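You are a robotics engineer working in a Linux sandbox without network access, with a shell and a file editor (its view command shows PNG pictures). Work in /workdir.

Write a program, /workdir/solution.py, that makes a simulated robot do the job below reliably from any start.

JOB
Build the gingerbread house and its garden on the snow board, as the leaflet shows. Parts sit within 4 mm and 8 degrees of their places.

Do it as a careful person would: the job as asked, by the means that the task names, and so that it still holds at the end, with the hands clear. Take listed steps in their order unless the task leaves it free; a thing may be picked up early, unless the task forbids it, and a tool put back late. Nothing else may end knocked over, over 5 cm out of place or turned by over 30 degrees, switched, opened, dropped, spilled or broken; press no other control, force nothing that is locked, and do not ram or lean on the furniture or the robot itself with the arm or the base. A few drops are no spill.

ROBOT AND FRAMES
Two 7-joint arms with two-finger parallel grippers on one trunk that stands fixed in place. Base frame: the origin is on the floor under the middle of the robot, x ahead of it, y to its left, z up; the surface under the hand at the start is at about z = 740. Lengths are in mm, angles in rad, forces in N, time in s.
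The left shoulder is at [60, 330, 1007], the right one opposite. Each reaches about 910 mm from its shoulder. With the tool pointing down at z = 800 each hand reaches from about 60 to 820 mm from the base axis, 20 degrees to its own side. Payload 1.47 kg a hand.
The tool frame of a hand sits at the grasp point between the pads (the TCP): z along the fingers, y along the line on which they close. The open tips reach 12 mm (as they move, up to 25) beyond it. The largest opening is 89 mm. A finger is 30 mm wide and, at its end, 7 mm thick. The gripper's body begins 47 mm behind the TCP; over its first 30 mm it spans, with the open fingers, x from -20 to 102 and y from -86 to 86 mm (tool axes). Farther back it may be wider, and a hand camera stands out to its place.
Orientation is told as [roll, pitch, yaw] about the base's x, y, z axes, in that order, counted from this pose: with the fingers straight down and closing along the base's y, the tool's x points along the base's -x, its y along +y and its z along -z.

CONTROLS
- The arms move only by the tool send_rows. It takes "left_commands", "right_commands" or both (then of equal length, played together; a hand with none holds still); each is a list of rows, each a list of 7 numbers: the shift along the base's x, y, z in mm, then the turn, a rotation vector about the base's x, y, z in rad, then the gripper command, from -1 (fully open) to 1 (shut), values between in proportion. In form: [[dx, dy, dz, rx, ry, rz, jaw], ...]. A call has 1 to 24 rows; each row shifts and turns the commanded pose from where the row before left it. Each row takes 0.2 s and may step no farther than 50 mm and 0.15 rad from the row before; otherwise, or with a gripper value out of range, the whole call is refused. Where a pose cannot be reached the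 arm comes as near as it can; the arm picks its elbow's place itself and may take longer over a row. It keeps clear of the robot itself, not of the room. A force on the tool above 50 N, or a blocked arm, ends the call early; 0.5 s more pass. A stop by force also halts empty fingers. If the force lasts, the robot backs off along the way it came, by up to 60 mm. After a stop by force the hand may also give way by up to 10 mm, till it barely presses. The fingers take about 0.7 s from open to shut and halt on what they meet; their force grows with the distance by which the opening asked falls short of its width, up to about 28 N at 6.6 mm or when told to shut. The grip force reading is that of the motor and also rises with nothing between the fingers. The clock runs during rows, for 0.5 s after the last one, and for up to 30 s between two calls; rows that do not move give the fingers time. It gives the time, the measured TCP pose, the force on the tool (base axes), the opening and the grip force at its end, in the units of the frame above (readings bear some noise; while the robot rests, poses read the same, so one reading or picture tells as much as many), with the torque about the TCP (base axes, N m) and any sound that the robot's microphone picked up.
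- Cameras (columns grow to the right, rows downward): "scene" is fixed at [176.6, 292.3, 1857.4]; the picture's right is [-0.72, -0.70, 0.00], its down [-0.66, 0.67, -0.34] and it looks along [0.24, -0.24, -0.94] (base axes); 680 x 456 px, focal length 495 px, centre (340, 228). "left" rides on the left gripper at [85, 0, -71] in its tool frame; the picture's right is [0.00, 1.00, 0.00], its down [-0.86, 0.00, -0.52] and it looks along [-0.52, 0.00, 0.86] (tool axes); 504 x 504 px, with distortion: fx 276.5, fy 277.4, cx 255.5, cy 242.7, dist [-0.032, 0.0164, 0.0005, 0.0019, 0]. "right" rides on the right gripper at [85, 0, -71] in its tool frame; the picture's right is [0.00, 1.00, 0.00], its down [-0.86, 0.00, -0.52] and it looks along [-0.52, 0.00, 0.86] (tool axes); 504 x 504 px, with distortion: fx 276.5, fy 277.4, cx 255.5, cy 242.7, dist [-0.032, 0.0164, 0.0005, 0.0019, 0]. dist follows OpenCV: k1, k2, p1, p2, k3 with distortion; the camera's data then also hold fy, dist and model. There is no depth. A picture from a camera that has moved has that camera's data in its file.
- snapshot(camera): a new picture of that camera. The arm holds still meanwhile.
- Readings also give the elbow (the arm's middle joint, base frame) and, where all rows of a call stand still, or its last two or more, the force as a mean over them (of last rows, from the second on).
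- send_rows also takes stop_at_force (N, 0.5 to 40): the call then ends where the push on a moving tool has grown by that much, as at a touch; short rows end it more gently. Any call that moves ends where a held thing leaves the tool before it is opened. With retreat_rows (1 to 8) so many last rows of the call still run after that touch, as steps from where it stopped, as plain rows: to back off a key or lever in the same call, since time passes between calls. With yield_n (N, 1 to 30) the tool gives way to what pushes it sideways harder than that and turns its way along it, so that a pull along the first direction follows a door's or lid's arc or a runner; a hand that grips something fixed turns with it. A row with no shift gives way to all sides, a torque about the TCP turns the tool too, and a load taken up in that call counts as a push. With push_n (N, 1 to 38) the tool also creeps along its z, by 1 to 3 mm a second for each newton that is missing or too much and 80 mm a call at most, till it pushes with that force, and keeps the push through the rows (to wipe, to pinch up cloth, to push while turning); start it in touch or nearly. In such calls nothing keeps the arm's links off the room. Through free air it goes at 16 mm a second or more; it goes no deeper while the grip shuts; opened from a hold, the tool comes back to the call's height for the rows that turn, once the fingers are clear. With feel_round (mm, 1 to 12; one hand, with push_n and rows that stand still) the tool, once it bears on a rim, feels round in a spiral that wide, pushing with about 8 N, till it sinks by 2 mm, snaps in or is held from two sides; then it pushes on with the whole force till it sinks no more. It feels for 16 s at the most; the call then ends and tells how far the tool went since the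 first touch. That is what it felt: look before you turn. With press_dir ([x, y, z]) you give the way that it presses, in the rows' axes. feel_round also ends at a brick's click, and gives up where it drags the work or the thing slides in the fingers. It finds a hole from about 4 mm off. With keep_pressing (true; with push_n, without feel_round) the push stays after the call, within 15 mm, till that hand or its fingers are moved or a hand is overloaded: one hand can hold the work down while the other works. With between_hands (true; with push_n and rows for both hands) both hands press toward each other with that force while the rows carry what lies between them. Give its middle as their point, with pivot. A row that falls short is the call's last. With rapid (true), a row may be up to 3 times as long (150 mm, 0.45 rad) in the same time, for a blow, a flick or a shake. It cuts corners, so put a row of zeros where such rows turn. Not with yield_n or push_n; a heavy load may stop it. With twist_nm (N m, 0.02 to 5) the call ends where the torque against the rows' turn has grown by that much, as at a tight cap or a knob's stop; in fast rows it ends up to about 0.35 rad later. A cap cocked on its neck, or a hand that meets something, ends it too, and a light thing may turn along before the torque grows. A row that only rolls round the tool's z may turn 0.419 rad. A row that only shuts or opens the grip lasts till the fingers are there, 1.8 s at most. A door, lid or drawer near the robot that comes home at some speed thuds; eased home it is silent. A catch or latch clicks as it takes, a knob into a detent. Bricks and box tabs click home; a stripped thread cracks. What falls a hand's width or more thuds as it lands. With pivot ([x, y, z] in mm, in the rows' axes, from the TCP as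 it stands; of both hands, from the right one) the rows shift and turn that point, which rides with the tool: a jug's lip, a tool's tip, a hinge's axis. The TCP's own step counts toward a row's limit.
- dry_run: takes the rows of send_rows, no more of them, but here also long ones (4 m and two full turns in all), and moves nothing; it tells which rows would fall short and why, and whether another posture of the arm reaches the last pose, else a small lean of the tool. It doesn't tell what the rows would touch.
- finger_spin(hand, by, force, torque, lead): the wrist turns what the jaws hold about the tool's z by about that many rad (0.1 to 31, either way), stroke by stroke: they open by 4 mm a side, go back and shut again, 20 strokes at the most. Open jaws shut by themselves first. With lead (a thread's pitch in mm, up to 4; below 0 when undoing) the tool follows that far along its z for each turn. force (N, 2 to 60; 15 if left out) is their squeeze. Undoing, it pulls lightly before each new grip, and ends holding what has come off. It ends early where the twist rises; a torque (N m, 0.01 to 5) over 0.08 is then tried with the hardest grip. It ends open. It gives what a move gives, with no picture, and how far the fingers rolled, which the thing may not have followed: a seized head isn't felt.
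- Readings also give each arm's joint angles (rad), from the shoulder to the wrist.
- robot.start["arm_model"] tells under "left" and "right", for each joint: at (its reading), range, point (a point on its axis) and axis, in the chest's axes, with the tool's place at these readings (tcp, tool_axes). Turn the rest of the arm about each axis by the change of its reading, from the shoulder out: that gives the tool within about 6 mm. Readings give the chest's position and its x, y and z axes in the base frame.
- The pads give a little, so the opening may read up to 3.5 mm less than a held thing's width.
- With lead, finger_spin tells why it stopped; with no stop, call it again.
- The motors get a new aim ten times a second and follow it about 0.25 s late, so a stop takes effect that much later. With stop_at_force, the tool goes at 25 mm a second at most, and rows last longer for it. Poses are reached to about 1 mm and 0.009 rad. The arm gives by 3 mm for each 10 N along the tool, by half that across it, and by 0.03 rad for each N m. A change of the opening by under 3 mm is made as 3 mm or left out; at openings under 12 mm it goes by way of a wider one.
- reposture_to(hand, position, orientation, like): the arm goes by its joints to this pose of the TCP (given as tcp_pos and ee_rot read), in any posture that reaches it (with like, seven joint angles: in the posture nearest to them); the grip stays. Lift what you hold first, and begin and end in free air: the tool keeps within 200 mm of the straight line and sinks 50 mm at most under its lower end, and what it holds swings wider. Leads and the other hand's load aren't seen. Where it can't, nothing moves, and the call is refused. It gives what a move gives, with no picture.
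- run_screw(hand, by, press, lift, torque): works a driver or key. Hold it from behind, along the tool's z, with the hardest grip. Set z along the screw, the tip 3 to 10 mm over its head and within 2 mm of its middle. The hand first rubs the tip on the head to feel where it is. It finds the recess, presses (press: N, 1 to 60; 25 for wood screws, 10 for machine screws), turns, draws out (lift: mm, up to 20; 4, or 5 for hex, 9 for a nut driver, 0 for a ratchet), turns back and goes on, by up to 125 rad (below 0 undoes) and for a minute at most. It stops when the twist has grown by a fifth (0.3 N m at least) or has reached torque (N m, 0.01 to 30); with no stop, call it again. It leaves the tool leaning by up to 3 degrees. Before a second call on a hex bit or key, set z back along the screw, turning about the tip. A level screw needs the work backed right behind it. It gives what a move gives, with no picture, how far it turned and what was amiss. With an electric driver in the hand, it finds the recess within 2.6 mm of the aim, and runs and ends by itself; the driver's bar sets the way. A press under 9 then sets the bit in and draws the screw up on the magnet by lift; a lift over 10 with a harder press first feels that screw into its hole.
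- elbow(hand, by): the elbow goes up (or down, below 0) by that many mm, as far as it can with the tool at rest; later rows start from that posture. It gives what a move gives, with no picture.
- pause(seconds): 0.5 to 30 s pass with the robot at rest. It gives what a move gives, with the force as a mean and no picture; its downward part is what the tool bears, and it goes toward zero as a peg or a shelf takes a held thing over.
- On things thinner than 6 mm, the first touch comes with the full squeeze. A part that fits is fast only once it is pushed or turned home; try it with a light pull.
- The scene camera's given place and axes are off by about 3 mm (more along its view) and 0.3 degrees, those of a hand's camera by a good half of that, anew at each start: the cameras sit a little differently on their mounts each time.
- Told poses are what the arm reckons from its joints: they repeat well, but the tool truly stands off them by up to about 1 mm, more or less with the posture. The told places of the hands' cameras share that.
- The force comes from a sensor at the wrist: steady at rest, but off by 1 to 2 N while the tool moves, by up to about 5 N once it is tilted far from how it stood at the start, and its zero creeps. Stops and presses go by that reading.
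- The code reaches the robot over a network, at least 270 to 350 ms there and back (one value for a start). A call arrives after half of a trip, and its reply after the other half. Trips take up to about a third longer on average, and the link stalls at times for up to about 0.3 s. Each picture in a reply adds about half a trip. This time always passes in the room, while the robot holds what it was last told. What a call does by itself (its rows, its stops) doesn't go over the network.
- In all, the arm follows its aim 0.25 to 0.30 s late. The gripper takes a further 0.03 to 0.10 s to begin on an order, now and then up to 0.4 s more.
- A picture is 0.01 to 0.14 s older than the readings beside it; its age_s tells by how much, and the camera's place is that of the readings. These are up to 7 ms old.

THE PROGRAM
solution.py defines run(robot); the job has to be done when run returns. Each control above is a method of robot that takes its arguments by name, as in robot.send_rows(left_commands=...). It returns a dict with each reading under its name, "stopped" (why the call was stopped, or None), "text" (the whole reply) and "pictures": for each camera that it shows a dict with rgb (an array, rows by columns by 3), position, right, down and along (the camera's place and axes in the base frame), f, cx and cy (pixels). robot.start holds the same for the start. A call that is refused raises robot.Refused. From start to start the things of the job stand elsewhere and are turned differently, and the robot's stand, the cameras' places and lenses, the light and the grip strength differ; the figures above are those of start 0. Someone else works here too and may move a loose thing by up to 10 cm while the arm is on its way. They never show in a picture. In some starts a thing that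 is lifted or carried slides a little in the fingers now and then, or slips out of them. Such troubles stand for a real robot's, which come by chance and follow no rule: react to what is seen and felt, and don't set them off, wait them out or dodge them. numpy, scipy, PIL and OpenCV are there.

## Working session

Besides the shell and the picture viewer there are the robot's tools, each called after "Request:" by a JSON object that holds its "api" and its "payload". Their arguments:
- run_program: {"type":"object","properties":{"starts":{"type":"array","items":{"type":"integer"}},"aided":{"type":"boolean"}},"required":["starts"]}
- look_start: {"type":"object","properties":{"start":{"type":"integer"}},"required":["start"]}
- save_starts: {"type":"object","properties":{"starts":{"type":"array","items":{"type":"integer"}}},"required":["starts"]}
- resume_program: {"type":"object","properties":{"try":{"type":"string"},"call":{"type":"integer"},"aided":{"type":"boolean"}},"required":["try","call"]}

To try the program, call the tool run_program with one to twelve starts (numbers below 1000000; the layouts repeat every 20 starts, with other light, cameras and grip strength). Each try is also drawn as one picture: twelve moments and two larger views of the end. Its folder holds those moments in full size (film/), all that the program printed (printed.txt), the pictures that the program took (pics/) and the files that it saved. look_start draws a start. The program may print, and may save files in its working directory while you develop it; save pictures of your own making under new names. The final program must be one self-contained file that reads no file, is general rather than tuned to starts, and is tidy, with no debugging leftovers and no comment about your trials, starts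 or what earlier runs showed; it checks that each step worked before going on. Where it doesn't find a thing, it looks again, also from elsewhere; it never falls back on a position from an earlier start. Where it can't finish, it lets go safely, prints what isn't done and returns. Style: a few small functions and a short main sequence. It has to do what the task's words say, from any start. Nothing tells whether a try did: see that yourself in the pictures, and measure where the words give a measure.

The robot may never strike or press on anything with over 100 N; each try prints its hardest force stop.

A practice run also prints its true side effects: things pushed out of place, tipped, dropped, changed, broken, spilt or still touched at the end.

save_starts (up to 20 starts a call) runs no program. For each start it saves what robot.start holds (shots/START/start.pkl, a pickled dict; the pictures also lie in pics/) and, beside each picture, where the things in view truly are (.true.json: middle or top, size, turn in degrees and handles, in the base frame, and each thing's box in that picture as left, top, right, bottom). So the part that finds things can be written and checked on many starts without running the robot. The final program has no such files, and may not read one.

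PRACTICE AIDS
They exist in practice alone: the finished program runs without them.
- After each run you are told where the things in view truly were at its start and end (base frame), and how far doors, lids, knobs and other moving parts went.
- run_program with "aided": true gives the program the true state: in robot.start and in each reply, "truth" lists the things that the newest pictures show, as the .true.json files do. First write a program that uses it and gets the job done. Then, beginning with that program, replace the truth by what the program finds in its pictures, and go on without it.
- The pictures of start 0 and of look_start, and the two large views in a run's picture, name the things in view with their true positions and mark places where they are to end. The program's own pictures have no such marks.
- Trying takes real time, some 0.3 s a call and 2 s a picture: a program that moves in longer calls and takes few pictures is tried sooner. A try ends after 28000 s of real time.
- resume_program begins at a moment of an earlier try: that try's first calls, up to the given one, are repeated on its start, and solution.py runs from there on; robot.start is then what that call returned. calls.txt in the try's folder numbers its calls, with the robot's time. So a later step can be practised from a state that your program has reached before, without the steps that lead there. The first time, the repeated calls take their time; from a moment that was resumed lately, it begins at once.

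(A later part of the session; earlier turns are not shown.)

```bash
cd /workdir && cat src/c_arm.py src/d_things.py
```

```text
# ---------------------------------------------------------------- the arms

TRAVEL_Z, WRIST = 1040.0, 247.0
JAW_WIDTHS, JAW_COMMANDS = [0, 7.9, 22, 44.8, 66.8, 88.7], [0.975, 0.8, 0.5, 0, -0.5, -1]


class Failure(Exception):
    """A step did not work."""


class Arm:
    """One arm with its hand and camera: what it reads, where it can reach, and its moves."""

    def __init__(self, robot, side):
        self.robot, self.side, self.sign = robot, side, 1 if side == "left" else -1
        start, model = robot.start, robot.start["arm_model"][side]
        chest, self.tool = at(*start["chest position"]), at(*model["tcp"])
        chest[:3, :3], self.tool[:3, :3] = np.transpose(start["chest axes"]), np.transpose(model["tool_axes"])
        self.tool = chest @ self.tool
        self.points, self.axes = carry(chest, model["point"]), model["axis"] @ chest[:3, :3].T
        self.zero, self.limits = np.array(model["at"]), np.transpose(model["range"])
        self.jaw, self.gains, self.mount, self.trust = -1.0, 1.0, at(), 0.0
        self.read(start)

    def read(self, reply):
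        self.pose = at(*reply[self.side + "_tcp_pos"], *np.degrees(reply[self.side + "_ee_rot"])) @ DOWN
        self.joints = np.array(reply[self.side + "_joint angles"])
        self.width, self.pinch = reply[self.side + "_gripper_width"], reply[self.side + "_gripper_force"]
        self.reply = reply  # DEV

    @property
    def holds(self):
        return self.pinch > 1.2

    def force(self): return np.array(self.reply[self.side + "_contact_force"])  # DEV
    def calibrate(self, picture):
        self.gains = white_balance(picture["rgb"])
        mount, share = camera_offset(View(picture, self.gains), self.pose)
        if share > self.trust:
            self.mount, self.trust = mount, share

    def look(self):
        self.read(self.robot.pause(seconds=0.5))
        picture = self.robot.snapshot(camera=self.side)["pictures"][self.side]
        if self.width > 88:
            self.calibrate(picture)
        view = View(picture, self.gains, self.mount)
        view.hand = hand_solid(self.width), self.pose
        return view

    def forward(self, joints):
        """The tool's pose at these joint angles, and how it moves with each of them."""
        pose, points, axes = np.eye(4), [], []
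        for point, axis, angle in zip(self.points, self.axes, joints - self.zero):
            points.append(carry(pose, point))
            axes.append(pose[:3, :3] @ axis)
            turn = from_vector(np.r_[point, axis * angle])
            turn[:3, 3] -= turn[:3, :3] @ point
            pose = pose @ turn
        pose = pose @ self.tool
        return pose, np.c_[np.cross(axes, pose[:3, 3] - points), axes].T

    def posture(self, tool):
        """Joint angles that reach a pose with the elbow up, and their strain (infinite out of reach)."""
        x, y = (tool[:3, 3] - self.points[0])[:2]
        joints = np.array([np.arctan2(y, x) * self.axes[0, 2], 0.3, 0, 1.8, 0, 0.9, 0])
        scale, pull = np.array([0.005] * 3 + [1] * 3), np.array([0, 0, 2, 0, 1, 0, 0]) * 1e-3
        joints[6] = between(self.forward(joints)[0], tool)[5] * np.sign(self.forward(joints)[1][5, 6])
        for _ in range(30):
            pose, slopes = self.forward(joints)
            error, slopes = between(pose, tool) * scale, slopes * scale[:, None]
            step = np.linalg.solve(slopes.T @ slopes + np.diag(pull + 2e-3), slopes.T @ error - pull * joints)
            joints += step / max(1, np.abs(step).max() / 0.5)
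            if np.abs(step).max() < 0.004:
                break
        joints[6] = (joints[6] + np.pi) % (2 * np.pi) - np.pi
        margins = np.r_[joints - self.limits[0], self.limits[1] - joints, joints[3] - 0.3]
        if np.abs(error).max() > 0.012 or margins.min() < 0:
            return joints, np.inf
        awkward = joints[2] ** 2 + joints[4] ** 2 + joints[0] ** 2 + 5 * np.exp(-abs(joints[5]) / 0.2)
        across = -self.sign * carry(tool, [0, 0, -WRIST])[1]
        return joints, np.exp(-margins / 0.15).sum() + 0.1 * awkward + np.exp((across - 260) / 30)

    def ceiling(self, pose):
        """How high the tool can go over this place, turned as it is."""
        wrist = carry(pose, [0, 0, -WRIST]) - self.points[0]
        return pose[2, 3] - wrist[2] + np.sqrt(max(0.0, 625 ** 2 - (np.hypot(*wrist[:2]) - 76) ** 2))

    def rows(self, path, step):
        rows = []
        for a, b in zip([self.pose, *path], path):
            change = between(a, b)
            count = int(np.ceil(max(np.linalg.norm(change[:3]) / step, np.linalg.norm(change[3:]) / 0.14, 1)))
            rows += [[*map(float, change / count), self.jaw]] * count
        return rows

    def send(self, rows, **options):
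        """Plays rows; tells why they were stopped, if they were."""
        for first in range(0, len(rows), 24):
            reply = self.robot.send_rows(**{self.side + "_commands": rows[first:first + 24]}, **options)
            self.read(reply)
            if reply["stopped"]:
                return reply["stopped"]

    def move(self, *path, step=45):
        stopped = self.send(self.rows(path, step) + [[0, 0, 0, 0, 0, 0, self.jaw]] * 2)
        gap, angle = apart(self.pose, path[-1])
        if stopped or gap > 5 or angle > 3:
            raise Failure(stopped or f"the {self.side} arm fell short by {gap:.0f} mm and {angle:.0f} degrees")

    def feel(self, goal, step=5, force=2, **options):
        """Moves till the hand touches something; tells whether it did."""
        stopped = self.send(self.rows([goal], step), stop_at_force=force, **options)
        if stopped and "force" not in stopped:
            raise Failure(stopped)
        return bool(stopped)

    def set_width(self, *widths):
        for width in widths:
            self.jaw = float(np.interp(width, JAW_WIDTHS, JAW_COMMANDS))
            self.send([[0, 0, 0, 0, 0, 0, self.jaw]])

    def grip(self, width, force):
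        """Closes on a thing of this width, no further than that force needs; tells whether it holds it."""
        for more in (0.8, 1.5, 2.2):
            self.set_width(width + 4, width - more - force / 4.2)
            log(f"   grip {more} width {self.width} force {self.pinch}")  # DEV
            if self.pinch > 0.7 * force:
                break
        return self.pinch > 0.4 * force and abs(self.width - width) < 2.5

    def route(self, goal, joints):
        """A way up, across and down to a pose, along which the hand turns as the joints allow."""
        path, count = [], int(2 + min(16, np.abs(joints - self.joints).max() / 0.25))
        for s in np.linspace(0, 1, count):
            pose = self.forward(self.joints + s * (joints - self.joints))[0] if 0 < s < 1 else (goal if s else self.pose).copy()
            pose[:3, 3] = self.pose[:3, 3] + s * (goal - self.pose)[:3, 3]
            path.append(lifted(pose, max(0.0, min(TRAVEL_Z, self.ceiling(pose)) - pose[2, 3])))
        return [*path, goal]

    def travel(self, goal):
        joints, strain = self.posture(goal)
        path = self.route(goal, joints)
        legs = [[*map(float, between(a, b)), self.jaw] for a, b in zip([self.pose, *path], path)]
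        verdict = self.robot.dry_run(**{self.side + "_commands": legs})["text"]
        if "fall short" not in verdict:
            return self.move(*path)
        log("   dry run:", verdict, self.joints, joints)  # DEV
        self.move(path[0])
        angles = Rotation.from_matrix((goal @ DOWN)[:3, :3]).as_euler("xyz")
        try:
            self.read(self.robot.reposture_to(hand=self.side, position=path[-2][:3, 3].tolist(),
                                              orientation=angles.tolist(), like=joints.tolist()))
        except self.robot.Refused as refusal:
            raise Failure(f"the {self.side} arm finds no way there") from refusal
        self.move(goal)

    def park(self):
        homes = [at(300, 520 * self.sign, 1100, yaw=yaw * self.sign) @ DOWN for yaw in range(70, 370, 30)]
        if apart(self.pose, homes[0])[0] > 20:
            self.travel(min(homes, key=lambda home: abs(self.posture(home)[0][6] - self.joints[6])))


# ---------------------------------------------------------------- the things of the job

class Thing:
    """A thing with its pose relative to its base: the board, a rack, an arm, or None for the table.

    signs holds, by colour, further points of it that help to tell it from other things.
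    """

    def __init__(self, name, solids, local, base=None, **signs):
        self.name, self.solids, self.local, self.base, self.signs = name, solids, local, base, signs
        self.found = base is not None
        self.points = np.vstack([solid.points for solid in solids])

    @property
    def pose(self):
        return self.local if self.base is None else self.base.pose @ self.local

    @property
    def middle(self):
        return carry(self.pose, self.solids[0].middle)

    def put(self, pose, base):
        self.base, self.local = base, pose if base is None else inv(base.pose) @ pose


class Part(Thing):
    """A thing to be built in.

    It may stand at any of goals on the board.  Unless that is in a slot or hole of the board,
    it goes in against its own z, by depth.
    """

    def __init__(self, name, solids, local, base, grips, goals, depth, **signs):
        super().__init__(name, solids, local, base, **signs)
        self.grips, self.goals, self.depth = grips, goals, depth
        self.grip, self.lying = None, local if base is None else at(z=TABLE_Z + 3, roll=90)


class Grip:
    """A way to hold a part: the opening, the force, the fingertips' pose in its frame, and how much less it is liked."""

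    def __init__(self, width, force, tips, drawback=0.0):
        self.width, self.force, self.drawback = width, force, drawback
        self.tool = tips @ DOWN @ at(z=-fingertip(width))


class Seat:
    """A part's goal on a base, and the way into it.  Offsets count from the rim, where the part's tip enters.

    A plate goes into a slot with one corner ahead, a little inside of the slot's end on that side.
    """

    def __init__(self, part, base, goal):
        points = carry(goal, part.points)
        bottom = points[:, 2].min()
        self.base, self.goal, self.in_hole = base, goal, base is not None and bottom < -5
        self.depth, self.side, self.lean, end = part.depth, 0, at(), goal
        if self.in_hole:
            foot = points[points[:, 2] < bottom + 3]
            (x, y, _), half = (foot.min(0) + foot.max(0)) / 2, np.ptp(foot[:, 0]) / 2
            self.depth, self.side = -bottom, 0 if half < 5 else 1 if x > -1 else -1
            self.lean = at(x=-3.5 * self.side, pitch=self.side * np.degrees(3 / half))
            end = at(x + self.side * half, y, bottom)
        self.tip, self.rim = inv(goal) @ end, end @ at(z=self.depth)

    def world(self, pose):
        return pose if self.base is None else self.base.pose @ pose

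    def pose(self, x=0.0, y=0.0, z=0.0):
        return self.world(self.rim @ at(x, y, z) @ self.lean @ inv(self.tip))

    def offset(self, pose):
        return (inv(self.world(self.rim)) @ pose @ self.tip)[:3, 3] - self.lean[:3, 3]

    def shifted(self, pose, *shift):
        rim = self.world(self.rim)
        return rim @ at(*shift) @ inv(rim) @ pose


def face_grips(height):
    return [Grip(6, 18, at(z=height, pitch=lean, yaw=yaw), abs(lean) / 100) for yaw in (0, 180) for lean in (0, -20, 20)]


def edge_grips(width, force, out, leans):
    return [Grip(width, force, at(0, side * out * np.sign(lean), 17.5 + 15.7 * np.sin(np.radians(abs(lean))),
                                  pitch=lean, yaw=90 * side), 0.15 * rank)
            for side in (-1, 1) for rank, lean in enumerate(leans)]


def ball_grips(yaws, leans):
    """Grips on a lying lollipop's ball, with that corner of the pads which is nearest to the table."""
    return [Grip(22, 5, at(pitch=-78) @ at(pitch=lean, yaw=yaw) @ at(x=-9.5 * np.sign(lean), z=-7),
                 abs(lean - leans[0]) / 100 + abs(np.sin(np.radians(yaw)))) for yaw in yaws for lean in leans]


def both_ways(pose):
    return [pose, pose @ at(yaw=180)]


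LYING = at(z=TABLE_Z + 11, pitch=78)


def parts_in_order(wall_rack, garden_rack):
    """The parts as the leaflet lists them; the board's x points right and its y to the back."""
    def racked(name, solid, rack, x, y, grips, goal, depth=0):
        return Part(name, [solid], at(x, y, -11), rack, grips, both_ways(goal), depth)

    def roof(side):
        goal = at(0, 23, 122.5, yaw=90 * side) @ at(roll=45) @ at(y=-47.5)
        grips = [Grip(18, 4.5, at(0, 4.5, 8.5, yaw=yaw), yaw % 180 / 60) for yaw in (0, 90, 180, 270)]
        return Part("roof panel", [ROOF, KNOB], at(z=TABLE_Z), None, grips, [goal], 12, pink=KNOB.inside)

    def lollipop(colour, x):
        return Part(colour + " lollipop", [ball(colour), STICK], LYING, None, ball_grips([0], (39, 48, 28, 16)),
                    [at(x, -80, 32, yaw=yaw) for yaw in range(0, 360, 15)], 0, white=STICK.inside)

    return [
        racked("back gable", GABLE, wall_rack, 0, 57, face_grips(104), at(0, 68, -12)),
        racked("front gable", GABLE, wall_rack, 0, 19, face_grips(104), at(0, -22, -12)),
        racked("right wall", WALL, wall_rack, 0, -19, face_grips(38), at(43, 23, 0, yaw=90), 73),
        racked("left wall", WALL, wall_rack, 0, -57, face_grips(38), at(-43, 23, 0, yaw=90), 73),
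        racked("door", DOOR, garden_rack, -55, -20, edge_grips(32, 16, 7, (40, 28, -25)), at(0, -35, -12)),
        roof(-1), roof(1),
        Part("candy stick", [CANE], at(z=758), None, [Grip(12, 8, at(z=-3.5, yaw=yaw)) for yaw in (0, 180)],
             both_ways(at(0, 23, 131, yaw=90)), 0, rosy=CANE.inside),
        *(racked("lower tree", LOWER_TREE, garden_rack, 50, y, face_grips(33), at(x, -22, -12))
          for x, y in ((-113, -60), (113, -20))),
        *(racked("upper tree", UPPER_TREE, garden_rack, 50, y, face_grips(46), at(x, -22, 1, yaw=90), 42)
          for x, y in ((-113, 20), (113, 60))),
        *(racked("fence", FENCE, garden_rack, -55, y, edge_grips(64, 13, 0, (35, 0, -15)), at(x, -82, -12))
          for x, y in ((-85, 20), (85, 60))),
        lollipop("red", -27), lollipop("yellow", 27)]
```

```bash
cd /workdir && cat src/e_job.py
```

```text
# ---------------------------------------------------------------- finding things

LOOSE, IN_RACK, ON_BOARD = [8, 8, 1, 0.2, 0.2, 5], [1, 0.7, 0.5, 0.7, 0.5, 0.5], [2, 2, 3, 3, 3, 3]
CLOSE, IN_HAND, STANDING = [2, 2, 0.7, 0.2, 0.2, 0.7], [3, 0.1, 3, 1, 6, 2], [3, 0.5, 0.2, 0.7, 5, 0.4]
HOVER = 70


class Scene:
    """Where the things are, as far as the pictures have shown."""

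    def __init__(self):
        self.board = Thing("snow board", [BOARD, BOARD_SIDES], at(z=BOARD_Z))
        racks = [Thing("wall rack", [WALL_RACK], at(z=RACK_Z)), Thing("garden rack", [GARDEN_RACK], at(z=RACK_Z))]
        leaflet = Thing("leaflet", [LEAFLET], at(z=TABLE_Z), printed=DRAWINGS,
                        blue=[(x, -12, 0) for x in range(-220, 221, 10)])
        self.parts = parts_in_order(*racks)
        self.things = [self.board, *racks, leaflet, *self.parts]

    def known(self, but=None):
        return [t for t in self.things if t is not but and (t.base if isinstance(t.base, Thing) else t).found]

    def group(self, thing):
        """A thing, and if it is a rack, what stands in it."""
        return [thing, *(p for p in self.parts if p.base is thing is not self.board)]

    def outlines(self, view, thing):
        """A thing's outlines, without what the hand and other parts hide or may be taken for."""
        def in_front(other):
            rays = carry(other.pose, other.solids[0].inside) - view.pose[:3, 3]
            lengths, ray = np.linalg.norm(rays, axis=1), thing.middle - view.pose[:3, 3]
            return lengths[np.argmax(rays @ ray / lengths)] < np.linalg.norm(ray)

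        parts = [t for t in self.known(but=thing) if isinstance(t, Part) and (
            not isinstance(thing, Part) or in_front(t) or t.solids[0].colour == thing.solids[0].colour)]
        hidden = view.hidden_by([view.hand, *((s, t.pose) for t in parts for s in t.solids)])
        floor = BOARD_Z + 1 if isinstance(thing, Part) and thing.base else 0.0
        return [outline(view, solid, thing.pose, hidden, floor) for solid in thing.solids]

    def marks(self, thing):
        """Points of a thing and of what stands on it by colour, and points of the table around it."""
        plan, marks = inv(level(thing.pose, 0)), {}
        for t in self.group(thing):
            for colour, points in [(t.solids[0].colour, t.solids[0].inside), *t.signs.items()]:
                marks.setdefault(colour, []).extend(carry(plan @ t.pose, points))
        own = carry(plan @ thing.pose, thing.solids[0].points)
        low, high = own.min(0) - 14, own.max(0) + 14
        marks.setdefault("blue", Solid("blue", box(*low[:2], TABLE_Z + 8, *high[:2], TABLE_Z + 8)).points)
        return {colour: np.random.default_rng(0).permutation(points)[:80] for colour, points in marks.items()}

    def measure(self, view, thing, slack, frame=None):
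        """Fits a thing near its known pose; gives the share of its outline that shows, and the new pose."""
        held = isinstance(thing.base, Arm)
        if frame is None:
            frame = thing.base.pose @ at(z=15) if held else level(thing.pose, thing.pose[2, 3])
        outlines = [o for t in self.group(thing) for o in self.outlines(view, t)]
        motion, share = fit(view, outlines, frame, slack, squash=0.03 * held)
        return share, motion @ thing.pose

    def trial(self, view, thing, pose, slack):
        """Like measure, but from a rough pose; what is known of the thing stays as it is."""
        before = thing.local
        for _ in range(2):
            thing.put(pose, thing.base)
            share, pose = self.measure(view, thing, slack)
        thing.local = before
        return share, pose

    def confirm(self, view, thing, slack, frame=None):
        """Measures a thing near where it should be; tells whether the picture shows it there."""
        share, pose = self.measure(view, thing, slack, frame)
        log(f"   fit {thing.name} d {vec(inv(thing.pose) @ pose)} share {share:.2f} n {fit.total}", error(thing) if isinstance(thing, Part) else "")  # DEV
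        record(view, thing, pose)  # DEV
        if share > 0.45:
            thing.put(pose, thing.base)
        return share > 0.45

    def check_hold(self, view, part):
        """Measures how a roof panel hangs in the hand; the other parts are guided by touch."""
        if part.solids[0] is ROOF:
            share, pose = best(self.trial(view, part, lifted(part.pose, -drop), IN_HAND) for drop in (0, 6))
            log(f"   hold {part.name} d {vec(inv(part.pose) @ pose)} share {share:.2f}")  # DEV
            if share > 0.45:
                part.put(pose, part.base)

    def find(self, views, thing, near, radius):
        """Searches pictures for a thing that lies on the table; tells whether it was found."""
        thing.found, results = False, []
        others = [(s, t.pose) for t in self.known() if t is not self.board or not isinstance(thing, Part)
                  for s in t.solids]
        marks, attitude, thing.found = self.marks(thing), inv(level(thing.pose, 0)) @ thing.pose, True
        for view in views:
            place, score = search(view, view.hidden_by([view.hand, *others]), marks, near, radius)
            share, pose = best(self.trial(view, thing, place @ at(yaw=yaw) @ attitude, LOOSE) for yaw in (0, 90, 180, 270))
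            log(f"   find {thing.name} {vec(pose)} score {score:.2f} share {share:.2f}")  # DEV
            results.append((score ** 3 * share, pose))
        score, pose = best(results)
        thing.found = score > 0.12
        if thing.found:
            thing.local = pose
        return thing.found

    def clearance(self, tool, width, but):
        """The least gap between a hand and the things around it, at a pose and on the way up from it."""
        points = np.vstack([carry(t.pose, np.r_[s.points[::2], s.inside[::2]]) for t in self.known(but) for s in t.solids])
        points = points[np.linalg.norm(points - tool[:3, 3], axis=1) < 330]
        points = np.vstack([carry(inv(lifted(tool, height)), points) for height in (0, 25, 50)])
        boxes = hand_boxes(width)[:, None]
        gaps = np.linalg.norm(np.maximum(0, np.maximum(boxes[..., :3] - points, points - boxes[..., 3:])), axis=2)
        body = carry(tool, Solid("black", *(box(*b) for b in boxes[4:, 0]), spacing=500).points)
        return gaps.min(initial=body[:, 2].min() - TABLE_Z - 15)


def best(results):
    return max(results, key=lambda result: result[0])


# ---------------------------------------------------------------- building

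def next_aim(misses, play):
    """The likeliest offset of an opening that lets a part in within play, given where it was not."""
    spots = np.mgrid[-8:8.1:0.5, -6:6.1:0.5].reshape(2, -1).T
    chance = (1 + (spots ** 2).sum(1) / 9) ** -3

    def hits(aim):
        return np.exp(-(((spots - aim) / play) ** 4).sum(-1))

    for miss in misses:
        chance *= 1 - 0.9 * hits(miss)
    return spots[np.argmax(hits(spots[:, None]) @ chance)]


class Builder:
    """Carries the parts to the board."""

    def __init__(self, robot):
        self.arms, self.scene, self.free_spots = [Arm(robot, "left"), Arm(robot, "right")], Scene(), []

    def use(self, arm):
        for other in self.arms:
            if other is not arm:
                other.park()

    def overview(self, arm, x, y):
        self.use(arm)
        if all(part.base is not arm for part in self.scene.parts):
            arm.set_width(89)
        arm.travel(at(x, y * arm.sign, 1180, yaw=12 * arm.sign) @ DOWN)
        return arm.look()

    def survey(self):
        """Finds what is missing on the table, from further places if need be."""
        for x, y in ((375, 170), (500, 330), (300, 100)):
            views = [self.overview(arm, x, y) for arm in self.arms[::-1]]
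            for thing in self.scene.things:
                if not thing.found:
                    self.scene.find(views, thing, (520, 0), 650)
            if all(thing.found for thing in self.scene.things):
                break

    def cost(self, arm, part, grip, *poses):
        """How awkward it is to have a part in this grip at these poses, and to come there from above."""
        tools = [pose @ grip.tool for pose in poses]
        strain = arm.posture(tools[0])[1] + arm.posture(lifted(tools[-1], HOVER))[1]
        gap = min(self.scene.clearance(tool, grip.width + 8, part) for tool in tools) if strain < np.inf else 0
        return strain + np.exp(-gap / 3) if gap > 1 else np.inf

    def plan(self, part, source, grips, seats):
        """The cost, arm, grip and seat that suit both ends of a part's way best."""
        options = [(np.inf, None, None, None)]
        for arm in self.arms:
            for grip in grips:
                taking = self.cost(arm, part, grip, source) + grip.drawback
                if taking < min(option[0] for option in options):
                    options += [(taking + self.cost(arm, part, grip, seat.world(seat.goal), seat.pose()), arm, grip, seat)
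                                for seat in seats]
        return min(options, key=lambda option: option[0])

    def locate(self, arm, thing):
        """Measures a loose thing from where the hand is, searching for it if need be; gives the view if it stayed."""
        expected, view = thing.pose, arm.look()
        if self.scene.confirm(view, thing, LOOSE) or self.scene.find([view], thing, thing.middle[:2], 130):
            return view if max(apart(expected, thing.pose)) < 15 else None
        self.survey()
        if not thing.found:
            raise Failure(f"the {thing.name} is not to be seen")

    def approach(self, part, grips, seats):
        """Brings a hand over a part, till the part is seen where the hand expects it."""
        for _ in range(4):
            cost, arm, grip, seat = self.plan(part, part.pose, grips, seats)
            if arm is None:
                raise Failure("no grip reaches both its place and its goal")
            log(f"  plan {part.name}: {arm.side} cost {cost:.2f} grip {vec(grip.tool @ DOWN)} goal {vec(seat.goal)}")  # DEV
            self.use(arm)
            arm.set_width(grip.width + 14)
            arm.travel(lifted(part.pose @ grip.tool, HOVER))
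            view = self.locate(arm, part.base or part)
            if view:
                if part.base:
                    self.scene.confirm(view, part, IN_RACK)
                return arm, grip, seat
        raise Failure("it does not stay in place")

    def pick(self, arm, part, grip):
        tool = part.pose @ grip.tool
        arm.move(lifted(tool, 45))
        if arm.feel(tool, force=3):
            raise Failure("the fingers met something on the way down")
        arm.move(tool)
        if not arm.grip(grip.width, grip.force):
            raise Failure("the fingers missed it")
        if part.solids[0] is ROOF:
            self.free_spots.append(part.middle[:2])
        part.base, part.local, part.grip = arm, inv(grip.tool), grip
        arm.move(lifted(arm.pose, 16), step=4)

    def press(self, arm, part, pose, **options):
        """Moves a held part toward a pose, till it bears with a force that its grip can take."""
        options = {"step": part.grip.force / 9, "force": 1 + part.grip.force / 4.5} | options
        arm.feel(pose @ inv(part.local), **options)
        if not arm.holds:
            raise Failure("it slipped out of the fingers")

    def touch(self, arm, part, pose):
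        self.press(arm, part, pose, step=0.8, force=2, yield_n=1.2)

    def back_off(self, arm, part, seat, height):
        arm.move(seat.shifted(arm.pose, 0, 0, height - seat.offset(part.pose)[2]), step=5)

    def hover(self, arm, part, seat):
        """Carries a part over its seat, and measures the seat's base there."""
        for _ in range(3):
            arm.travel(lifted(seat.pose() @ inv(part.local), HOVER))
            view = self.locate(arm, seat.base)
            log(f"   hand {part.name} pinch {arm.pinch} width {arm.width}", error(part))  # DEV
            if view:
                self.scene.check_hold(view, part)
                return arm.move(lifted(seat.pose() @ inv(part.local), 35))
        raise Failure(f"the {seat.base.name} does not stay in place")

    def gauge(self, arm, part, seat):
        """Sets a part down beside its hole, to learn how far it reaches out of the fingers."""
        self.press(arm, part, seat.pose(0, -8, 12), step=4)
        self.touch(arm, part, seat.pose(0, -8, -8))
        view = arm.look()
        self.scene.confirm(view, seat.base, CLOSE)
        log(f"   gauge {seat.offset(part.pose).round(1)} F {arm.force()}", error(part))  # DEV
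        part.put(lifted(part.pose, -seat.offset(part.pose)[2]), arm)
        if part.grip.width > 10:
            foot = at(*(part.pose @ seat.tip)[:3, 3], yaw=heading(arm.pose))
            self.scene.confirm(view, part, STANDING, foot)

    def find_hole(self, arm, part, seat):
        """Dips a part's tip where the hole is likeliest, till it sinks in."""
        misses = []
        for _ in range(7):
            aim = next_aim(misses, (4, 0.8) if seat.side else (1.3, 1.3))
            arm.move(lifted(arm.pose, 4), seat.pose(*aim, 3) @ inv(part.local), step=4)
            self.touch(arm, part, seat.pose(*aim, -5))
            x, y, z = seat.offset(part.pose)
            log(f"   dip {aim} at {seat.offset(part.pose).round(1)} F {arm.force()}")  # DEV
            if z < -2.5:
                return True
            misses.append((x, y))
        return False

    def right_up(self, arm, part, seat):
        """Slides a plate's corner to the end of the slot, and turns the plate upright about it."""
        self.press(arm, part, seat.shifted(part.pose, 7.5 * seat.side, 0, 0.4), step=0.6, force=2.5)
        log(f"   slide {seat.offset(part.pose).round(1)} F {arm.force()}")  # DEV
        edge = at(*carry(part.pose @ seat.tip, [0, 0, 4]), yaw=heading(seat.base.pose))
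        self.press(arm, part, edge @ at(z=-4) @ inv(seat.tip), step=1.2, yield_n=1.2)
        log(f"   upright {vec(inv(seat.world(seat.goal)) @ part.pose)} F {arm.force()}")  # DEV

    def push_home(self, arm, part, seat):
        """Pushes a part down, giving way to what guides it; tells whether it came to its goal."""
        short = seat.offset(part.pose)[2] + seat.depth
        for _ in range(3):
            self.press(arm, part, seat.shifted(part.pose, 0, 0, -short - 4), yield_n=1.2)
            before, short = short, (inv(seat.world(seat.goal)) @ part.pose)[2, 3]
            log(f"   push {vec(inv(seat.world(seat.goal)) @ part.pose)} F {arm.force()}")  # DEV
            if short < 1.5 or before - short < 1:
                break
        return short < max(5, 0.3 * seat.depth)

    def slot_in(self, arm, part, seat):
        for _ in range(4):
            self.gauge(arm, part, seat)
            if self.find_hole(arm, part, seat):
                if seat.side:
                    self.right_up(arm, part, seat)
                if self.push_home(arm, part, seat):
                    return
            self.back_off(arm, part, seat, 14)
        raise Failure("it does not go in")

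    def lower_in(self, arm, part, seat):
        """Lowers a part onto those that guide it, and tries beside that if it stands on a rim."""
        misses = []
        self.press(arm, part, seat.pose(0, 0, 12), step=4)
        for _ in range(9):
            view = arm.look()
            self.scene.confirm(view, seat.base, CLOSE)
            self.scene.check_hold(view, part)
            aim = next_aim(misses, (2, 2))
            self.press(arm, part, seat.pose(*aim, 8), step=2)
            self.touch(arm, part, seat.pose(*aim, -1))
            log(f"   touch {aim} at {seat.offset(part.pose).round(1)} F {arm.force()}", error(part))  # DEV
            if self.push_home(arm, part, seat):
                return
            misses.append(aim)
            self.back_off(arm, part, seat, 12)
        raise Failure("it does not go in")

    def lay_down(self, arm, part, seat):
        tool = seat.goal @ inv(part.local)
        arm.travel(lifted(tool, 40))
        arm.feel(lifted(tool, 12))
        arm.feel(lifted(tool, -3), step=0.8)

    def release(self, arm, part, base):
        part.put(part.pose, base)
        arm.set_width(arm.width + 9)
        arm.move(arm.pose @ at(z=-30) if part.solids[0] is ROOF else lifted(arm.pose, 30), step=10)
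        arm.move(lifted(arm.pose, 40))

    def set_down(self, arm, part, seat):
        if seat.base is None:
            self.lay_down(arm, part, seat)
        else:
            self.hover(arm, part, seat)
            (self.slot_in if seat.in_hole else self.lower_in)(arm, part, seat)
        self.release(arm, part, seat.base)

    def transfer(self, part, grips, seats):
        """Takes a part to one of the seats, or else back to where it was."""
        arm, grip, seat = self.approach(part, grips, seats)
        source = Seat(part, part.base, part.local)
        try:
            self.pick(arm, part, grip)
            self.set_down(arm, part, seat)
        except Failure as trouble:
            log("   FAIL transfer", trouble, arm.pinch, arm.width)  # DEV
            grip.drawback += 0.5
            if part.base is arm and arm.holds:
                self.set_down(arm, part, source)
            raise
        return arm, seat

    def turn_round(self, part, seats):
        """Lays a lollipop anew where a roof panel lay, so that a leaning hand can take it."""
        places = [at(*spot, yaw=yaw) @ LYING for spot in self.free_spots for yaw in range(0, 360, 45)]
        costs = [self.plan(part, place, part.grips[:1], seats[::2])[0] for place in places]
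        seats = [Seat(part, None, place) for place, cost in zip(places, costs) if cost < min(costs) + 1]
        self.transfer(part, ball_grips((0, 25, -25, 180, 155, 205), (0, 20, -20)), seats)

    def build(self, part):
        board = self.scene.board
        seats = [Seat(part, board, goal) for goal in part.goals]
        if not (part.base or part).found:
            self.survey()
        if not (part.base or part).found:
            raise Failure("it is not to be seen")
        if STICK in part.solids and self.plan(part, part.pose, part.grips, seats)[0] > 4:
            self.turn_round(part, seats)
        arm, seat = self.transfer(part, part.grips, seats)
        view = arm.look()
        part.local = seat.goal
        self.scene.confirm(view, board, LOOSE)
        self.scene.confirm(view, part, ON_BOARD)

    def let_go(self):
        """Sets down what a hand still holds, right where it is, and takes the hands up."""
        for arm in self.arms:
            with suppress(Failure):
                for part in self.scene.parts:
                    if part.base is arm:
                        part.base, part.local, part.found = None, part.lying, False
                        if arm.holds:
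                            arm.feel(lifted(arm.pose, TABLE_Z - arm.pose[2, 3]), step=3)
            with suppress(Failure):
                if arm.pose[2, 3] < 1000:
                    arm.set_width(arm.width + 9)
                    arm.feel(lifted(arm.pose, 70), force=10)


def run(robot):
    robot = Logged(robot)  # DEV
    builder = Builder(robot)
    builder.survey()
    roofs = [p for p in builder.scene.parts if p.solids[0] is ROOF]
    if (roofs[0].middle[1] > roofs[1].middle[1]) != (builder.scene.board.pose[1, 0] < 0):
        roofs[0].goals, roofs[1].goals = roofs[1].goals, roofs[0].goals
    for part in builder.scene.parts:
        for _ in range(2):
            log(f"== {part.name}")  # DEV
            try:
                builder.build(part)
                break
            except Failure as trouble:
                print(f"The {part.name} is not built in: {trouble}")
                log("   FAIL", trouble, error(part))  # DEV
                builder.let_go()
    for arm in builder.arms:
        arm.park()
    finish(robot, builder)  # DEV
```

```bash
cd /workdir && cat src/f_dev.py t15.py dev.py make.py; cat ev.py; cat lg.sh
```

```text
# DEV-BEGIN
import os, pickle, warnings
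warnings.simplefilter("ignore")
np.set_printoptions(precision=2, suppress=True, linewidth=200)
STATE = {"t": 0.0, "pic": 0, "calls": 0, "truth": {}, "records": []}
LOG = open("log.txt", "w") if os.environ.get("NOLOG") is None else None
def log(*a):
    print(f"[{STATE['t']:6.1f} c{STATE['calls']} p{STATE['pic']}]", *a, file=LOG, flush=True)
def vec(p):
    return np.r_[p[:3, 3], Rotation.from_matrix(p[:3, :3]).as_euler("xyz", degrees=True)].round(1)
class Logged:
    def __init__(s, robot): s.robot, s.start, s.Refused = robot, robot.start, robot.Refused
    def __getattr__(s, name):
        def call(**kw):
            STATE["calls"] += 1
            r = getattr(s.robot, name)(**kw)
            STATE["t"] = r.get("t", STATE["t"])
            if name == "snapshot":
                STATE["pic"] += 1
                if r.get("truth"): STATE["truth"] = r["truth"]
            if r["stopped"] and "as much as was asked" not in r["stopped"]: log("   STOP", name, r["stopped"])
            extra = [l for l in r["text"].split("\n") if l and not l.startswith(("t:", "left_", "right_", "chest", "stopped", "every row", "left joints allow", "right joints allow"))]
            if extra and name not in ("snapshot", "dry_run"): log("   TEXT", [e[:200] for e in extra])
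            return r
        return call
def truth(robot): return [(t["name"], t["centre"], t["yaw"], t["tilt"]) for t in STATE["truth"]]
def dots(view):
    out = [np.zeros((0, 3), np.float32)]
    for colour, uv, n in fit.outlines:
        o, c = edge_offsets(view, colour, uv, n, 2)
        out.append(np.c_[uv, c & (np.abs(o) < 1)].astype(np.float32))
    return np.vstack(out)
def record(view, thing, pose):
    STATE["records"].append(dict(pic=STATE["pic"], name=thing.name, prior=thing.pose, pose=pose, view=view.pose, tool=view.hand[1], dots=dots(view)))
    if LOG: pickle.dump(STATE["records"], open("records.pkl", "wb"))
TRUE_NAME = {"gable": "gable wall", "wall": "side wall", "door": "chocolate door panel", "fence": "biscuit fence", "lower tree": "lower tree piece", "upper tree": "upper tree piece"}
def error(part):
    name = TRUE_NAME.get(part.name, TRUE_NAME.get(part.name.split()[-1], part.name))
    pts = np.vstack([s.points for s in part.solids]); mid = carry(part.pose, (pts.min(0) + pts.max(0)) / 2)
    ts = [t for t in STATE["truth"] if t["name"] == name]
    if not ts: return "true: -"
    t = min(ts, key=lambda t: np.linalg.norm(t["centre"] - mid))
    return f"true: {(part.pose[:3, :3].T @ (t['centre'] - mid)).round(1)} yaw {(t['yaw'] - heading(part.pose) + 90) % 180 - 90:.0f} tilt {t['tilt']}/{np.degrees(np.arccos(part.pose[2, 2])):.0f}"
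def finish(robot, builder):
    robot.snapshot(camera="scene")
    log("END", truth(robot))
    pickle.dump(STATE["truth"], open("end.pkl", "wb"))
    print(" \n" * 1200)
# DEV-END
from dev import *
STICK2=Solid("white", slab([circle(2.5)], -44, -12),spacing=1)
HOLE=Solid("black", slab([circle(3.3)],0,0),spacing=0.5)
def footing(view, solid, pose, hidden, reach):
    _, points, normals = outline(view, solid, pose, hidden)
    height = points[:, 2] - points[:, 2].min()
    points, normals, height = (a[height < 15] for a in (points, normals, height))
    shifts = np.mgrid[-reach:reach:0.2, -reach:reach:0.2, 0:1].reshape(3, -1).T
    uv = view.project(points + shifts[:, None] * (1 - height / 44)[:, None])
    light = np.log(cv2.GaussianBlur(view.rgb[..., 2], (0, 0), 0.6) + 8)
    rise = np.tanh(2*(sample(light, uv + 1.2*normals) - sample(light, uv - 1.2*normals)))
    sides = np.abs(normals[:, 0]) > 0.8
    groups = [np.abs(rise[:, sides & (normals[:,0]>0)]).mean(1), np.abs(rise[:, sides & (normals[:,0]<0)]).mean(1), rise[:, ~sides].mean(1).clip(0)]
    groups = [np.nan_to_num(g) for g in groups]
    score = (groups[0]+groups[1]+0.02)*(groups[2]+0.005) / (1 + (shifts ** 2).sum(1) / reach**2)
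    k=score.argmax(); footing.uv=uv[k]; footing.g=np.round([g[k] for g in groups],2)
    return shifts[k]
ims=[]
for d in sorted(glob.glob('runs/018*')):
    R=pickle.load(open(d+'/records.pkl','rb')); P=pics(d)
    for i,r in enumerate(R):
        if 'lolli' in r['name'] and r['prior'][2,3]>795 and r['prior'][2,3]<815:
            b=R[i-1]; v=View(load(P[r['pic']-1])); v.pose=r['view']; hid=np.zeros((504,504),np.float32)
            u,w=v.project(carry(r['prior'],[[0,0,-44]]))[0].round().astype(int)
            t=time.time(); s=footing(v,STICK2,r['prior'],hid,12); a=footing.uv; g=footing.g
            hs=footing(v,HOLE,b['pose']@at(-27 if 'red' in r['name'] else 27,-80),hid,2.5); c=footing.uv
            print(d[-3:],r['pic'],(r['prior'][:3,:3].T@s).round(1),g,(r['prior'][:3,:3].T@hs).round(1),footing.g,round(time.time()-t,2))
            im=v.rgb[w-20:w+25,u-22:u+23]; g=np.percentile(im,90); im=(im/g*220).clip(0,255)
            im=cv2.resize(up(im),None,fx=5,fy=5,interpolation=cv2.INTER_CUBIC)
            for x,y in np.r_[a[::2],c[::4]]: cv2.circle(im,(int((u+22-x+.5)*5),int((w+24-y+.5)*5)),1,(0,255,0),-1)
            cv2.putText(im,d[-3:]+' '+str(r['pic']),(5,20),0,.6,(255,0,0),2); ims.append(im)
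tile(ims,8); print(len(ims))
import glob,json,os,pickle,sys,time
os.environ['NOLOG']='1'
import numpy as np, cv2
exec(compile(''.join(open(f).read() for f in sorted(glob.glob('/workdir/src/*.py'))),'/workdir/solution.py','exec'))
from geo import load,save
def tile(ims,cols,out='/workdir/tmp/a.png'):
    ims=list(ims)
    while len(ims)%cols: ims.append(ims[0]*0)
    save(out,np.vstack([np.hstack(ims[i:i+cols]) for i in range(0,len(ims),cols)]))
class Fake:
    def __init__(s,n): s.start=pickle.load(open(f'/workdir/shots/{n%20}/start.pkl','rb'))
def layout(n):
    th={}
    for c in ['scene','left','right']:
        for t in json.load(open(f'/workdir/shots/{n%20}/pics/000_{c}.true.json'))['things']: th[(t['name'],tuple(t['centre']))]=t
    by={}
    for (k,c),t in sorted(th.items()): by.setdefault(k,[]).append(t)
    return by
def true_scene(n,scene):
    L=layout(n); b=L['snow board'][0]; scene.board.local=at(*b['centre'][:2],760,yaw=b['yaw'])
    def rack(name,names,local):
        ts=[t for k in names for t in L.get(k,[])]
        t=ts[0]; c=np.mean([t['centre'] for t in ts],0); return at(*c[:2],758,yaw=t['yaw'])@at(*(-np.array(local)))
    scene.things[1].local=rack('w',['gable wall'],(0,38)); scene.things[2].local=rack('g',['chocolate door panel'],(-55,-20))
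    for p,t in zip([p for p in scene.parts if p.name=='roof panel'],L['roof panel']): p.local=at(*t['centre'][:2],740,yaw=t['yaw'])
    for p in scene.parts:
        if 'lolli' in p.name:
            t=L[p.name][0]; p.local=at(*t['centre'][:2],751,yaw=t['yaw']-90)@at(x=16,pitch=78)
        if p.name=='candy stick': p.local=at(b['centre'][0]+175,b['centre'][1]+70,758,yaw=71+n*40)
    scene.things[3].local=at(b['centre'][0]+290,b['centre'][1]-200,740,yaw=-90)
    for t in scene.things: t.found=True
PAL=dict(blue=(60,110,220),white=(255,255,255),ginger=(150,70,10),wood=(230,180,100),green=(0,190,0),red=(255,0,0),yellow=(255,255,0),pink=(255,120,220))
def classes(v):
    im=sum(v.maps[k][...,None]*np.array(c) for k,c in PAL.items())+(v.maps['neutral']-v.maps['white'])[...,None]*90
    return im.clip(0,255).astype(np.uint8)[::-1,::-1]
def pics(d): return sorted((f for f in glob.glob(d+'/pics/*.png') if not f.split('/')[-1].startswith('000')),key=lambda f:int(f.split('/')[-1].split('_')[0]))
def survey_views(d):
    out=[]
    for s in pickle.load(open(d+'/survey.pkl','rb')):
        p=load(pics(d)[s['pic']-1]); g=white_balance(p['rgb']); m,sh=camera_offset(View(p,g),s['tool']); v=View(p,g,m); v.hand=hand_solid(89),s['tool']; v.share=sh; v.pic=p; out.append(v)
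    return out
def up(im): return np.ascontiguousarray(im.astype(np.uint8)[::-1,::-1])
import glob,re,sys
s=''.join(open(f).read() for f in sorted(glob.glob('/workdir/src/*.py')))
if 'final' in sys.argv:
    s=re.sub(r'\n*# DEV-BEGIN.*?# DEV-END\n','\n',s,flags=re.S)
    s=''.join(l for l in s.splitlines(True) if '# DEV' not in l)
open('/workdir/solution.py','w').write(s); compile(s,'solution.py','exec'); print(s.count('\n'),'lines')
# python3 ev.py RUN : true end errors in the true board frame (aided runs)
import pickle,sys,glob,numpy as np,re,os
G=[('gable wall',0,68,815,0),('gable wall',0,-22,815,0),('side wall',43,23,790,90),('side wall',-43,23,790,90),('chocolate door panel',0,-35,778,0),('roof panel',44,23,856.5,90),('roof panel',-44,23,856.5,90),
 ('lower tree piece',-113,-22,775,0),('lower tree piece',113,-22,775,0),('upper tree piece',-113,-22,795,90),('upper tree piece',113,-22,795,90),('biscuit fence',-85,-82,770,0),('biscuit fence',85,-82,770,0),('red lollipop',-27,-80,775.5,None),('yellow lollipop',27,-80,775.5,None)]
for d in sorted(glob.glob(f'runs/{sys.argv[1]}*')):
    if not os.path.exists(d+'/end.pkl'): print(d,'no end'); continue
    T=pickle.load(open(d+'/end.pkl','rb')); b=[t for t in T if t['name']=='snow board'][0]; a=np.radians(b['yaw']); R=np.array([[np.cos(a),np.sin(a)],[-np.sin(a),np.cos(a)]])
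    out=[];bad=0
    for n,x,y,z,yaw in G:
        c=[(np.r_[R@(np.array(t['centre'][:2])-b['centre'][:2])+[0,-2]-[x,y],t['centre'][2]-z],t) for t in T if t['name']==n]
        if not c: out.append(n[:5]+' ?'); continue
        e,t=min(c,key=lambda c:np.linalg.norm(c[0])); tilt=t['tilt']-(45 if 'roof' in n else 0); m=np.linalg.norm(e)
        if m>3 or abs(tilt)>5: out.append(f'{n[:7]}{x:+d} {e.round().astype(int).tolist()} tilt {tilt}'); bad+=m>4.5 or abs(tilt)>8
    L=open(d+'/log.txt').read()
    print(d[5:],'OK ' if not bad else 'BAD',re.findall(r'\[ *([\d.]+) c',L)[-1],'s fails',L.count('FAIL'),'thuds',L.count('thud'),'|','; '.join(out))
#!/bin/bash
sed 's/  */ /g; s/\[ /[/g; s/ \]/]/g; s/-0\. /0 /g; s/ 0\. / 0 /g' $1/log.txt | cut -c1-${2:-170}
```

```bash
cd /workdir && ./lg.sh runs/018_start117 150 | grep -v "find \|grip 0.8" | head -90
```

```text
[23.1 c14 p2] == back gable
[23.1 c14 p2] plan back gable: left cost 0.19 grip [0. 0 129. 0 0. 180.] goal [0. 68. -12. 0 0. 180.]
[39.0 c19 p3] fit wall rack d [-4.5 2.1 -0.6 -0.1 0 -1.1] share 0.80 n 735 
[39.0 c19 p3] fit back gable d [-0.2 -0.1 0.1 -0.1 -0.1 -0.2] share 0.71 n 280 true: [-1.1 -2. 0.8] yaw -0 tilt 0/0
[52.0 c26 p3] grip 1.5 width 6.4 force 27.6
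[60.4 c31 p4] fit snow board d [1.1 -3.9 -0.6 -0.1 -0.1 0.] share 0.83 n 1060 
[60.4 c31 p4] hand back gable pinch 28.1 width 6.4 true: [-0.6 0.5 0.4] yaw 0 tilt 3/3
[70.5 c36 p5] fit snow board d [-0.7 0.5 1.3 0.2 0.1 -0.1] share 0.96 n 983 
[70.5 c36 p5] gauge [0.4 -8.8 -2.2] F [0.2 0.6 1.3] true: [0.1 0 0.9] yaw 0 tilt 3/3
[75.3 c38 p5] dip [0. 0.] at [0.1 -0.3 -0.1] F [0.2 0.4 0.5]
[79.2 c40 p5] dip [0. 1.] at [-0.1 1. -0.7] F [0.1 0 0.3]
[83.3 c42 p5] dip [0. -1.5] at [-0.4 -1.3 -0.2] F [0.2 -0.4 0.]
[88.2 c44 p5] dip [0. 2.5] at [-0.2 2.3 -5.4] F [0.4 -0.2 -0.4]
[91.6 c45 p5] slide [4.4 1.5 -5.4] F [0.4 -0.6 -0.3]
[94.1 c46 p5] upright [-1.7 -1.2 5.8 0.1 0.5 0.1] F [0.1 -0.4 -0.7]
[96.0 c47 p5] push [-1.3 -1.2 0.7 0.1 0.4 0.1] F [0.1 0.3 0.5]
[101.8 c52 p6] fit snow board d [-0.2 0 0.5 0.1 0 -0.] share 0.79 n 1039 
[101.8 c52 p6] fit back gable d [0.7 1. -0.1 0.4 -0.6 0.1] share 0.93 n 283 true: [-2.1 -1.3 -1.2] yaw 0 tilt 0/1
[101.8 c52 p6] == front gable
[101.8 c52 p6] plan front gable: left cost 0.08 grip [0. 0 129. 0 0. 0.] goal [0. -22. -12. 0 0. 0.]
[115.0 c58 p7] fit wall rack d [-2.5 -1.6 0.6 -0.1 0 -0.6] share 0.59 n 632 
[115.0 c58 p7] fit front gable d [0. 0.1 0 -0.2 0 0.] share 0.43 n 299 true: [1.3 -6.9 0.2] yaw 0 tilt 6/0
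[119.2 c60 p7] FAIL transfer the fingers met something on the way down 0.1 19.8
[119.2 c60 p7] FAIL the fingers met something on the way down true: [1.3 -6.9 0.2] yaw 0 tilt 6/0
[124.1 c62 p7] == front gable
[124.1 c62 p7] plan front gable: left cost 0.08 grip [0. 0 129. 0 0. 180.] goal [0. -22. -12. 0 0. 180.]
[135.2 c68 p8] fit wall rack d [2.6 1.8 -0.4 0 0.1 0.4] share 0.61 n 659 
[135.2 c68 p8] fit front gable d [0.3 0.3 0 -0.1 0.1 0.2] share 0.37 n 292 true: [-1.3 -8.7 0.6] yaw 0 tilt 6/0
[139.2 c70 p8] FAIL transfer the fingers met something on the way down 0.0 19.8
[139.2 c70 p8] FAIL the fingers met something on the way down true: [-1.3 -8.7 0.6] yaw 0 tilt 6/0
[144.2 c72 p8] == right wall
[144.2 c72 p8] FAIL no grip reaches both its place and its goal true: [-0.9 -1.8 0.8] yaw 0 tilt 0/0
[149.3 c74 p8] == right wall
[149.3 c74 p8] FAIL no grip reaches both its place and its goal true: [-0.9 -1.8 0.8] yaw 0 tilt 0/0
[149.3 c74 p8] == left wall
[149.3 c74 p8] plan left wall: left cost 0.31 grip [0. 0 63. 0 0. 0.] goal [-43. 23. 0 0. 0 90.]
[161.6 c80 p9] fit wall rack d [-2.8 -1.9 0.2 0.1 0 0.] share 0.53 n 584 
[161.6 c80 p9] fit left wall d [-0.6 -0.2 -0.1 0 -0.1 0.1] share 0.69 n 234 true: [2.3 -0.3 0.6] yaw 0 tilt 0/0
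[165.7 c82 p9] FAIL transfer the fingers met something on the way down 0.0 19.8
[165.7 c82 p9] FAIL the fingers met something on the way down true: [2.9 -0.1 0.6] yaw -0 tilt 0/0
[170.7 c84 p9] == left wall
[170.7 c84 p9] plan left wall: left cost 0.31 grip [0. 0 63. 0 0. 180.] goal [-43. 23. 0 0. 0 -90.]
[182.6 c90 p10] fit wall rack d [3. 2.2 0.6 0.1 0 -0.1] share 0.76 n 594 
[182.6 c90 p10] fit left wall d [-0.3 -0.2 0 -0.1 0 0.1] share 0.67 n 201 true: [0.1 -2.3 0.1] yaw 0 tilt 0/0
[202.9 c101 p11] fit snow board d [4. -1.4 -2. -0.3 -0.1 0.1] share 0.99 n 1250 
[202.9 c101 p11] hand left wall pinch 27.0 width 6.4 true: [1.4 0.7 -0.5] yaw -0 tilt 0/0
[208.4 c105 p12] fit snow board d [0.1 0 0.3 -0.1 -0.1 0.] share 0.97 n 854 
[213.7 c107 p12] touch [0. 0.] at [0.6 -0.3 0.] F [0. -0.1 -0.3] true: [1.2 0.5 12.3] yaw 0 tilt 1/0
[219.5 c108 p12] push [0.4 -0.2 29. 0 -0.1 0.2] F [0.3 -0.5 -0.7]
[223.7 c109 p12] push [-0.7 -0.7 1.4 -0.1 0.3 0.1] F [-1.2 -0.6 1.1]
[229.7 c114 p13] fit snow board d [0 0 0 0 0 0.] share 1.00 n 780 
[229.7 c114 p13] fit left wall d [-0.1 0.7 1.3 -0.1 0.7 0.4] share 0.91 n 117 true: [-3.4 -0.2 0.4] yaw 0 tilt 0/0
[229.7 c114 p13] == door
[229.7 c114 p13] plan door: left cost 1.07 grip [0 -17.5 46.6 0 -25. 90.] goal [0. -35. -12. 0 0. 0.]
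[243.4 c120 p14] fit garden rack d [0.3 1. -0.9 -0.1 0 -0.3] share 0.73 n 437 
[243.4 c120 p14] fit door d [0. 0.2 0 -0.1 0 0.] share 0.71 n 75 true: [-0.5 0.6 0.6] yaw 0 tilt 0/0
[264.8 c131 p15] fit snow board d [-0.6 0.4 -0.8 -0.1 0 -0.] share 1.00 n 1067 
[264.8 c131 p15] hand door pinch 11.5 width 31.7 true: [1.2 -1.1 0.9] yaw 0 tilt 10/11
[274.9 c136 p16] fit snow board d [0.3 0.5 0.1 0.2 0 0.1] share 0.87 n 743 
[274.9 c136 p16] gauge [-0.1 -8.5 0.3] F [0.2 0 0.] true: [0.2 -0.9 0.6] yaw 0 tilt 10/11
[274.9 c136 p16] fit door d [0. -1.8 0.1 -0.7 0.4 -0.1] share 0.31 n 52 true: [0.1 -0.9 0.9] yaw 0 tilt 10/11
[279.9 c138 p16] dip [0. 0.] at [-0.1 -0.7 -0.2] F [0.4 -0.1 0.1]
[284.1 c140 p16] dip [0. 1.] at [0.1 0.9 -0.5] F [0.6 0 -0.2]
[288.3 c142 p16] dip [0. -2.] at [-0.1 -2.7 -0.6] F [0.3 0 1.]
[293.2 c144 p16] dip [0. 2.] at [-0.7 2.5 -4.6] F [0.3 -0.3 -0.3]
[295.1 c145 p16] slide [1. 2.5 -4.3] F [0.6 -1. 0.2]
[297.8 c146 p16] upright [-1.8 2.6 6.3 0 0 0.] F [0.9 -0.1 -0.7]
[299.9 c147 p16] push [-1.9 2.3 0.3 0 0 0.] F [0.8 0 0.7]
[305.9 c152 p17] fit snow board d [0.1 -0.4 0.3 0 0 -0.1] share 0.98 n 954 
[305.9 c152 p17] fit door d [0.2 0.7 -1.5 -1.3 0.3 -0.4] share 0.97 n 74 true: [-0.7 2.4 0.9] yaw 0 tilt 0/0
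[305.9 c152 p17] == roof panel
[305.9 c152 p17] plan roof panel: right cost 0.74 grip [0. 4.5 33.8 0 0. 0.] goal [-33.6 23. 88.9 45. 0 -90.]
[321.0 c159 p18] fit roof panel d [-1.9 -2. 0.2 0 0.1 -0.] share 0.90 n 305 true: [-1. 0.2 -0.1] yaw -0 tilt 0/0
[332.4 c166 p18] grip 1.5 width 17.3 force 4.5
[346.4 c172 p19] fit snow board d [-1.1 2.8 -0.3 0 0 0.2] share 1.00 n 616 
[346.4 c172 p19] hand roof panel pinch 4.6 width 17.3 true: [0.8 -1.1 1.2] yaw 0 tilt 45/45
[346.4 c172 p19] hold roof panel d [-0.1 -0.7 0.2 -2. 0.2 -0.3] share 0.92
[352.3 c176 p20] fit snow board d [0.2 0 0 0 -0.1 0.] share 0.99 n 546 
[352.3 c176 p20] hold roof panel d [-0.2 0.1 0 0.4 0.3 0.1] share 0.91
[357.7 c178 p20] touch [0. 0.] at [-0.2 -0.2 -1.5] F [0.3 0 -0.3] true: [0.5 -0.8 13.8] yaw 1 tilt 47/45
[364.8 c180 p20] push [0.3 -0.4 -2.7 -0.2 -0.4 -0.] F [0.7 0.2 -0.3]
[371.1 c185 p21] fit snow board d [-0.2 -0.3 0 0. 0 -0.] share 0.96 n 542 
[371.1 c185 p21] fit roof panel d [-0.2 0.4 -0.4 -0.1 0 -1.1] share 0.15 n 253 true: [0.8 -13.7 -4.1] yaw -8 tilt 46/45
[371.1 c185 p21] == roof panel
[371.1 c185 p21] plan roof panel: left cost 0.38 grip [0. 4.5 33.8 0 0. 0.] goal [33.6 23. 88.9 45. 0 90.]
[388.8 c193 p22] fit roof panel d [3.6 0.4 -0.5 0 0.1 -0.1] share 0.82 n 305 true: [3.4 2.7 -0.1] yaw -0 tilt 0/0
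[400.0 c200 p22] grip 1.5 width 16.0 force 0.1
[402.7 c202 p22] grip 2.2 width 15.4 force 0.1
[402.7 c202 p22] FAIL transfer the fingers missed it 0.1 15.4
[402.7 c202 p22] FAIL the fingers missed it true: [-0.3 2.3 0.4] yaw -0 tilt 0/0
```

```bash
cd /workdir && ls runs/018_start117 && cat rv.py
```

```text
calls.txt
end.pkl
film
film.png
log.txt
pics
printed.txt
records.pkl
solution.py
# python3 rv.py RUN pic,pic,... [cols] [size] [crop u0,v0,u1,v1 in the turned picture]
from dev import *
d=sys.argv[1]; sel=[int(x) for x in sys.argv[2].split(',')]; cols=int(sys.argv[3]) if len(sys.argv)>3 else 3; size=int(sys.argv[4]) if len(sys.argv)>4 else 600
crop=[int(x) for x in sys.argv[5].split(',')] if len(sys.argv)>5 else [0,0,504,504]
R=pickle.load(open(d+'/records.pkl','rb')); ims=[]
for k in sel:
    v=View(load(pics(d)[k-1])); s=size/(crop[2]-crop[0])
    im=cv2.resize(up(v.rgb)[crop[1]:crop[3],crop[0]:crop[2]],None,fx=s,fy=s,interpolation=cv2.INTER_CUBIC)
    if not os.environ.get('RAW'):
      for j,r in enumerate([r for r in R if r['pic']==k]):
        for u,w,ok in r['dots']:
            cv2.circle(im,(int(((503-u-crop[0]+.5)*s-.5)*16),int(((503-w-crop[1]+.5)*s-.5)*16)),16,((0,255,0),(0,255,255))[j%2] if ok else (255,0,0),-1,shift=4)
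    cv2.putText(im,str(k),(5,20),0,.7,(255,0,0),2); ims.append(im)
tile(ims,cols)
```

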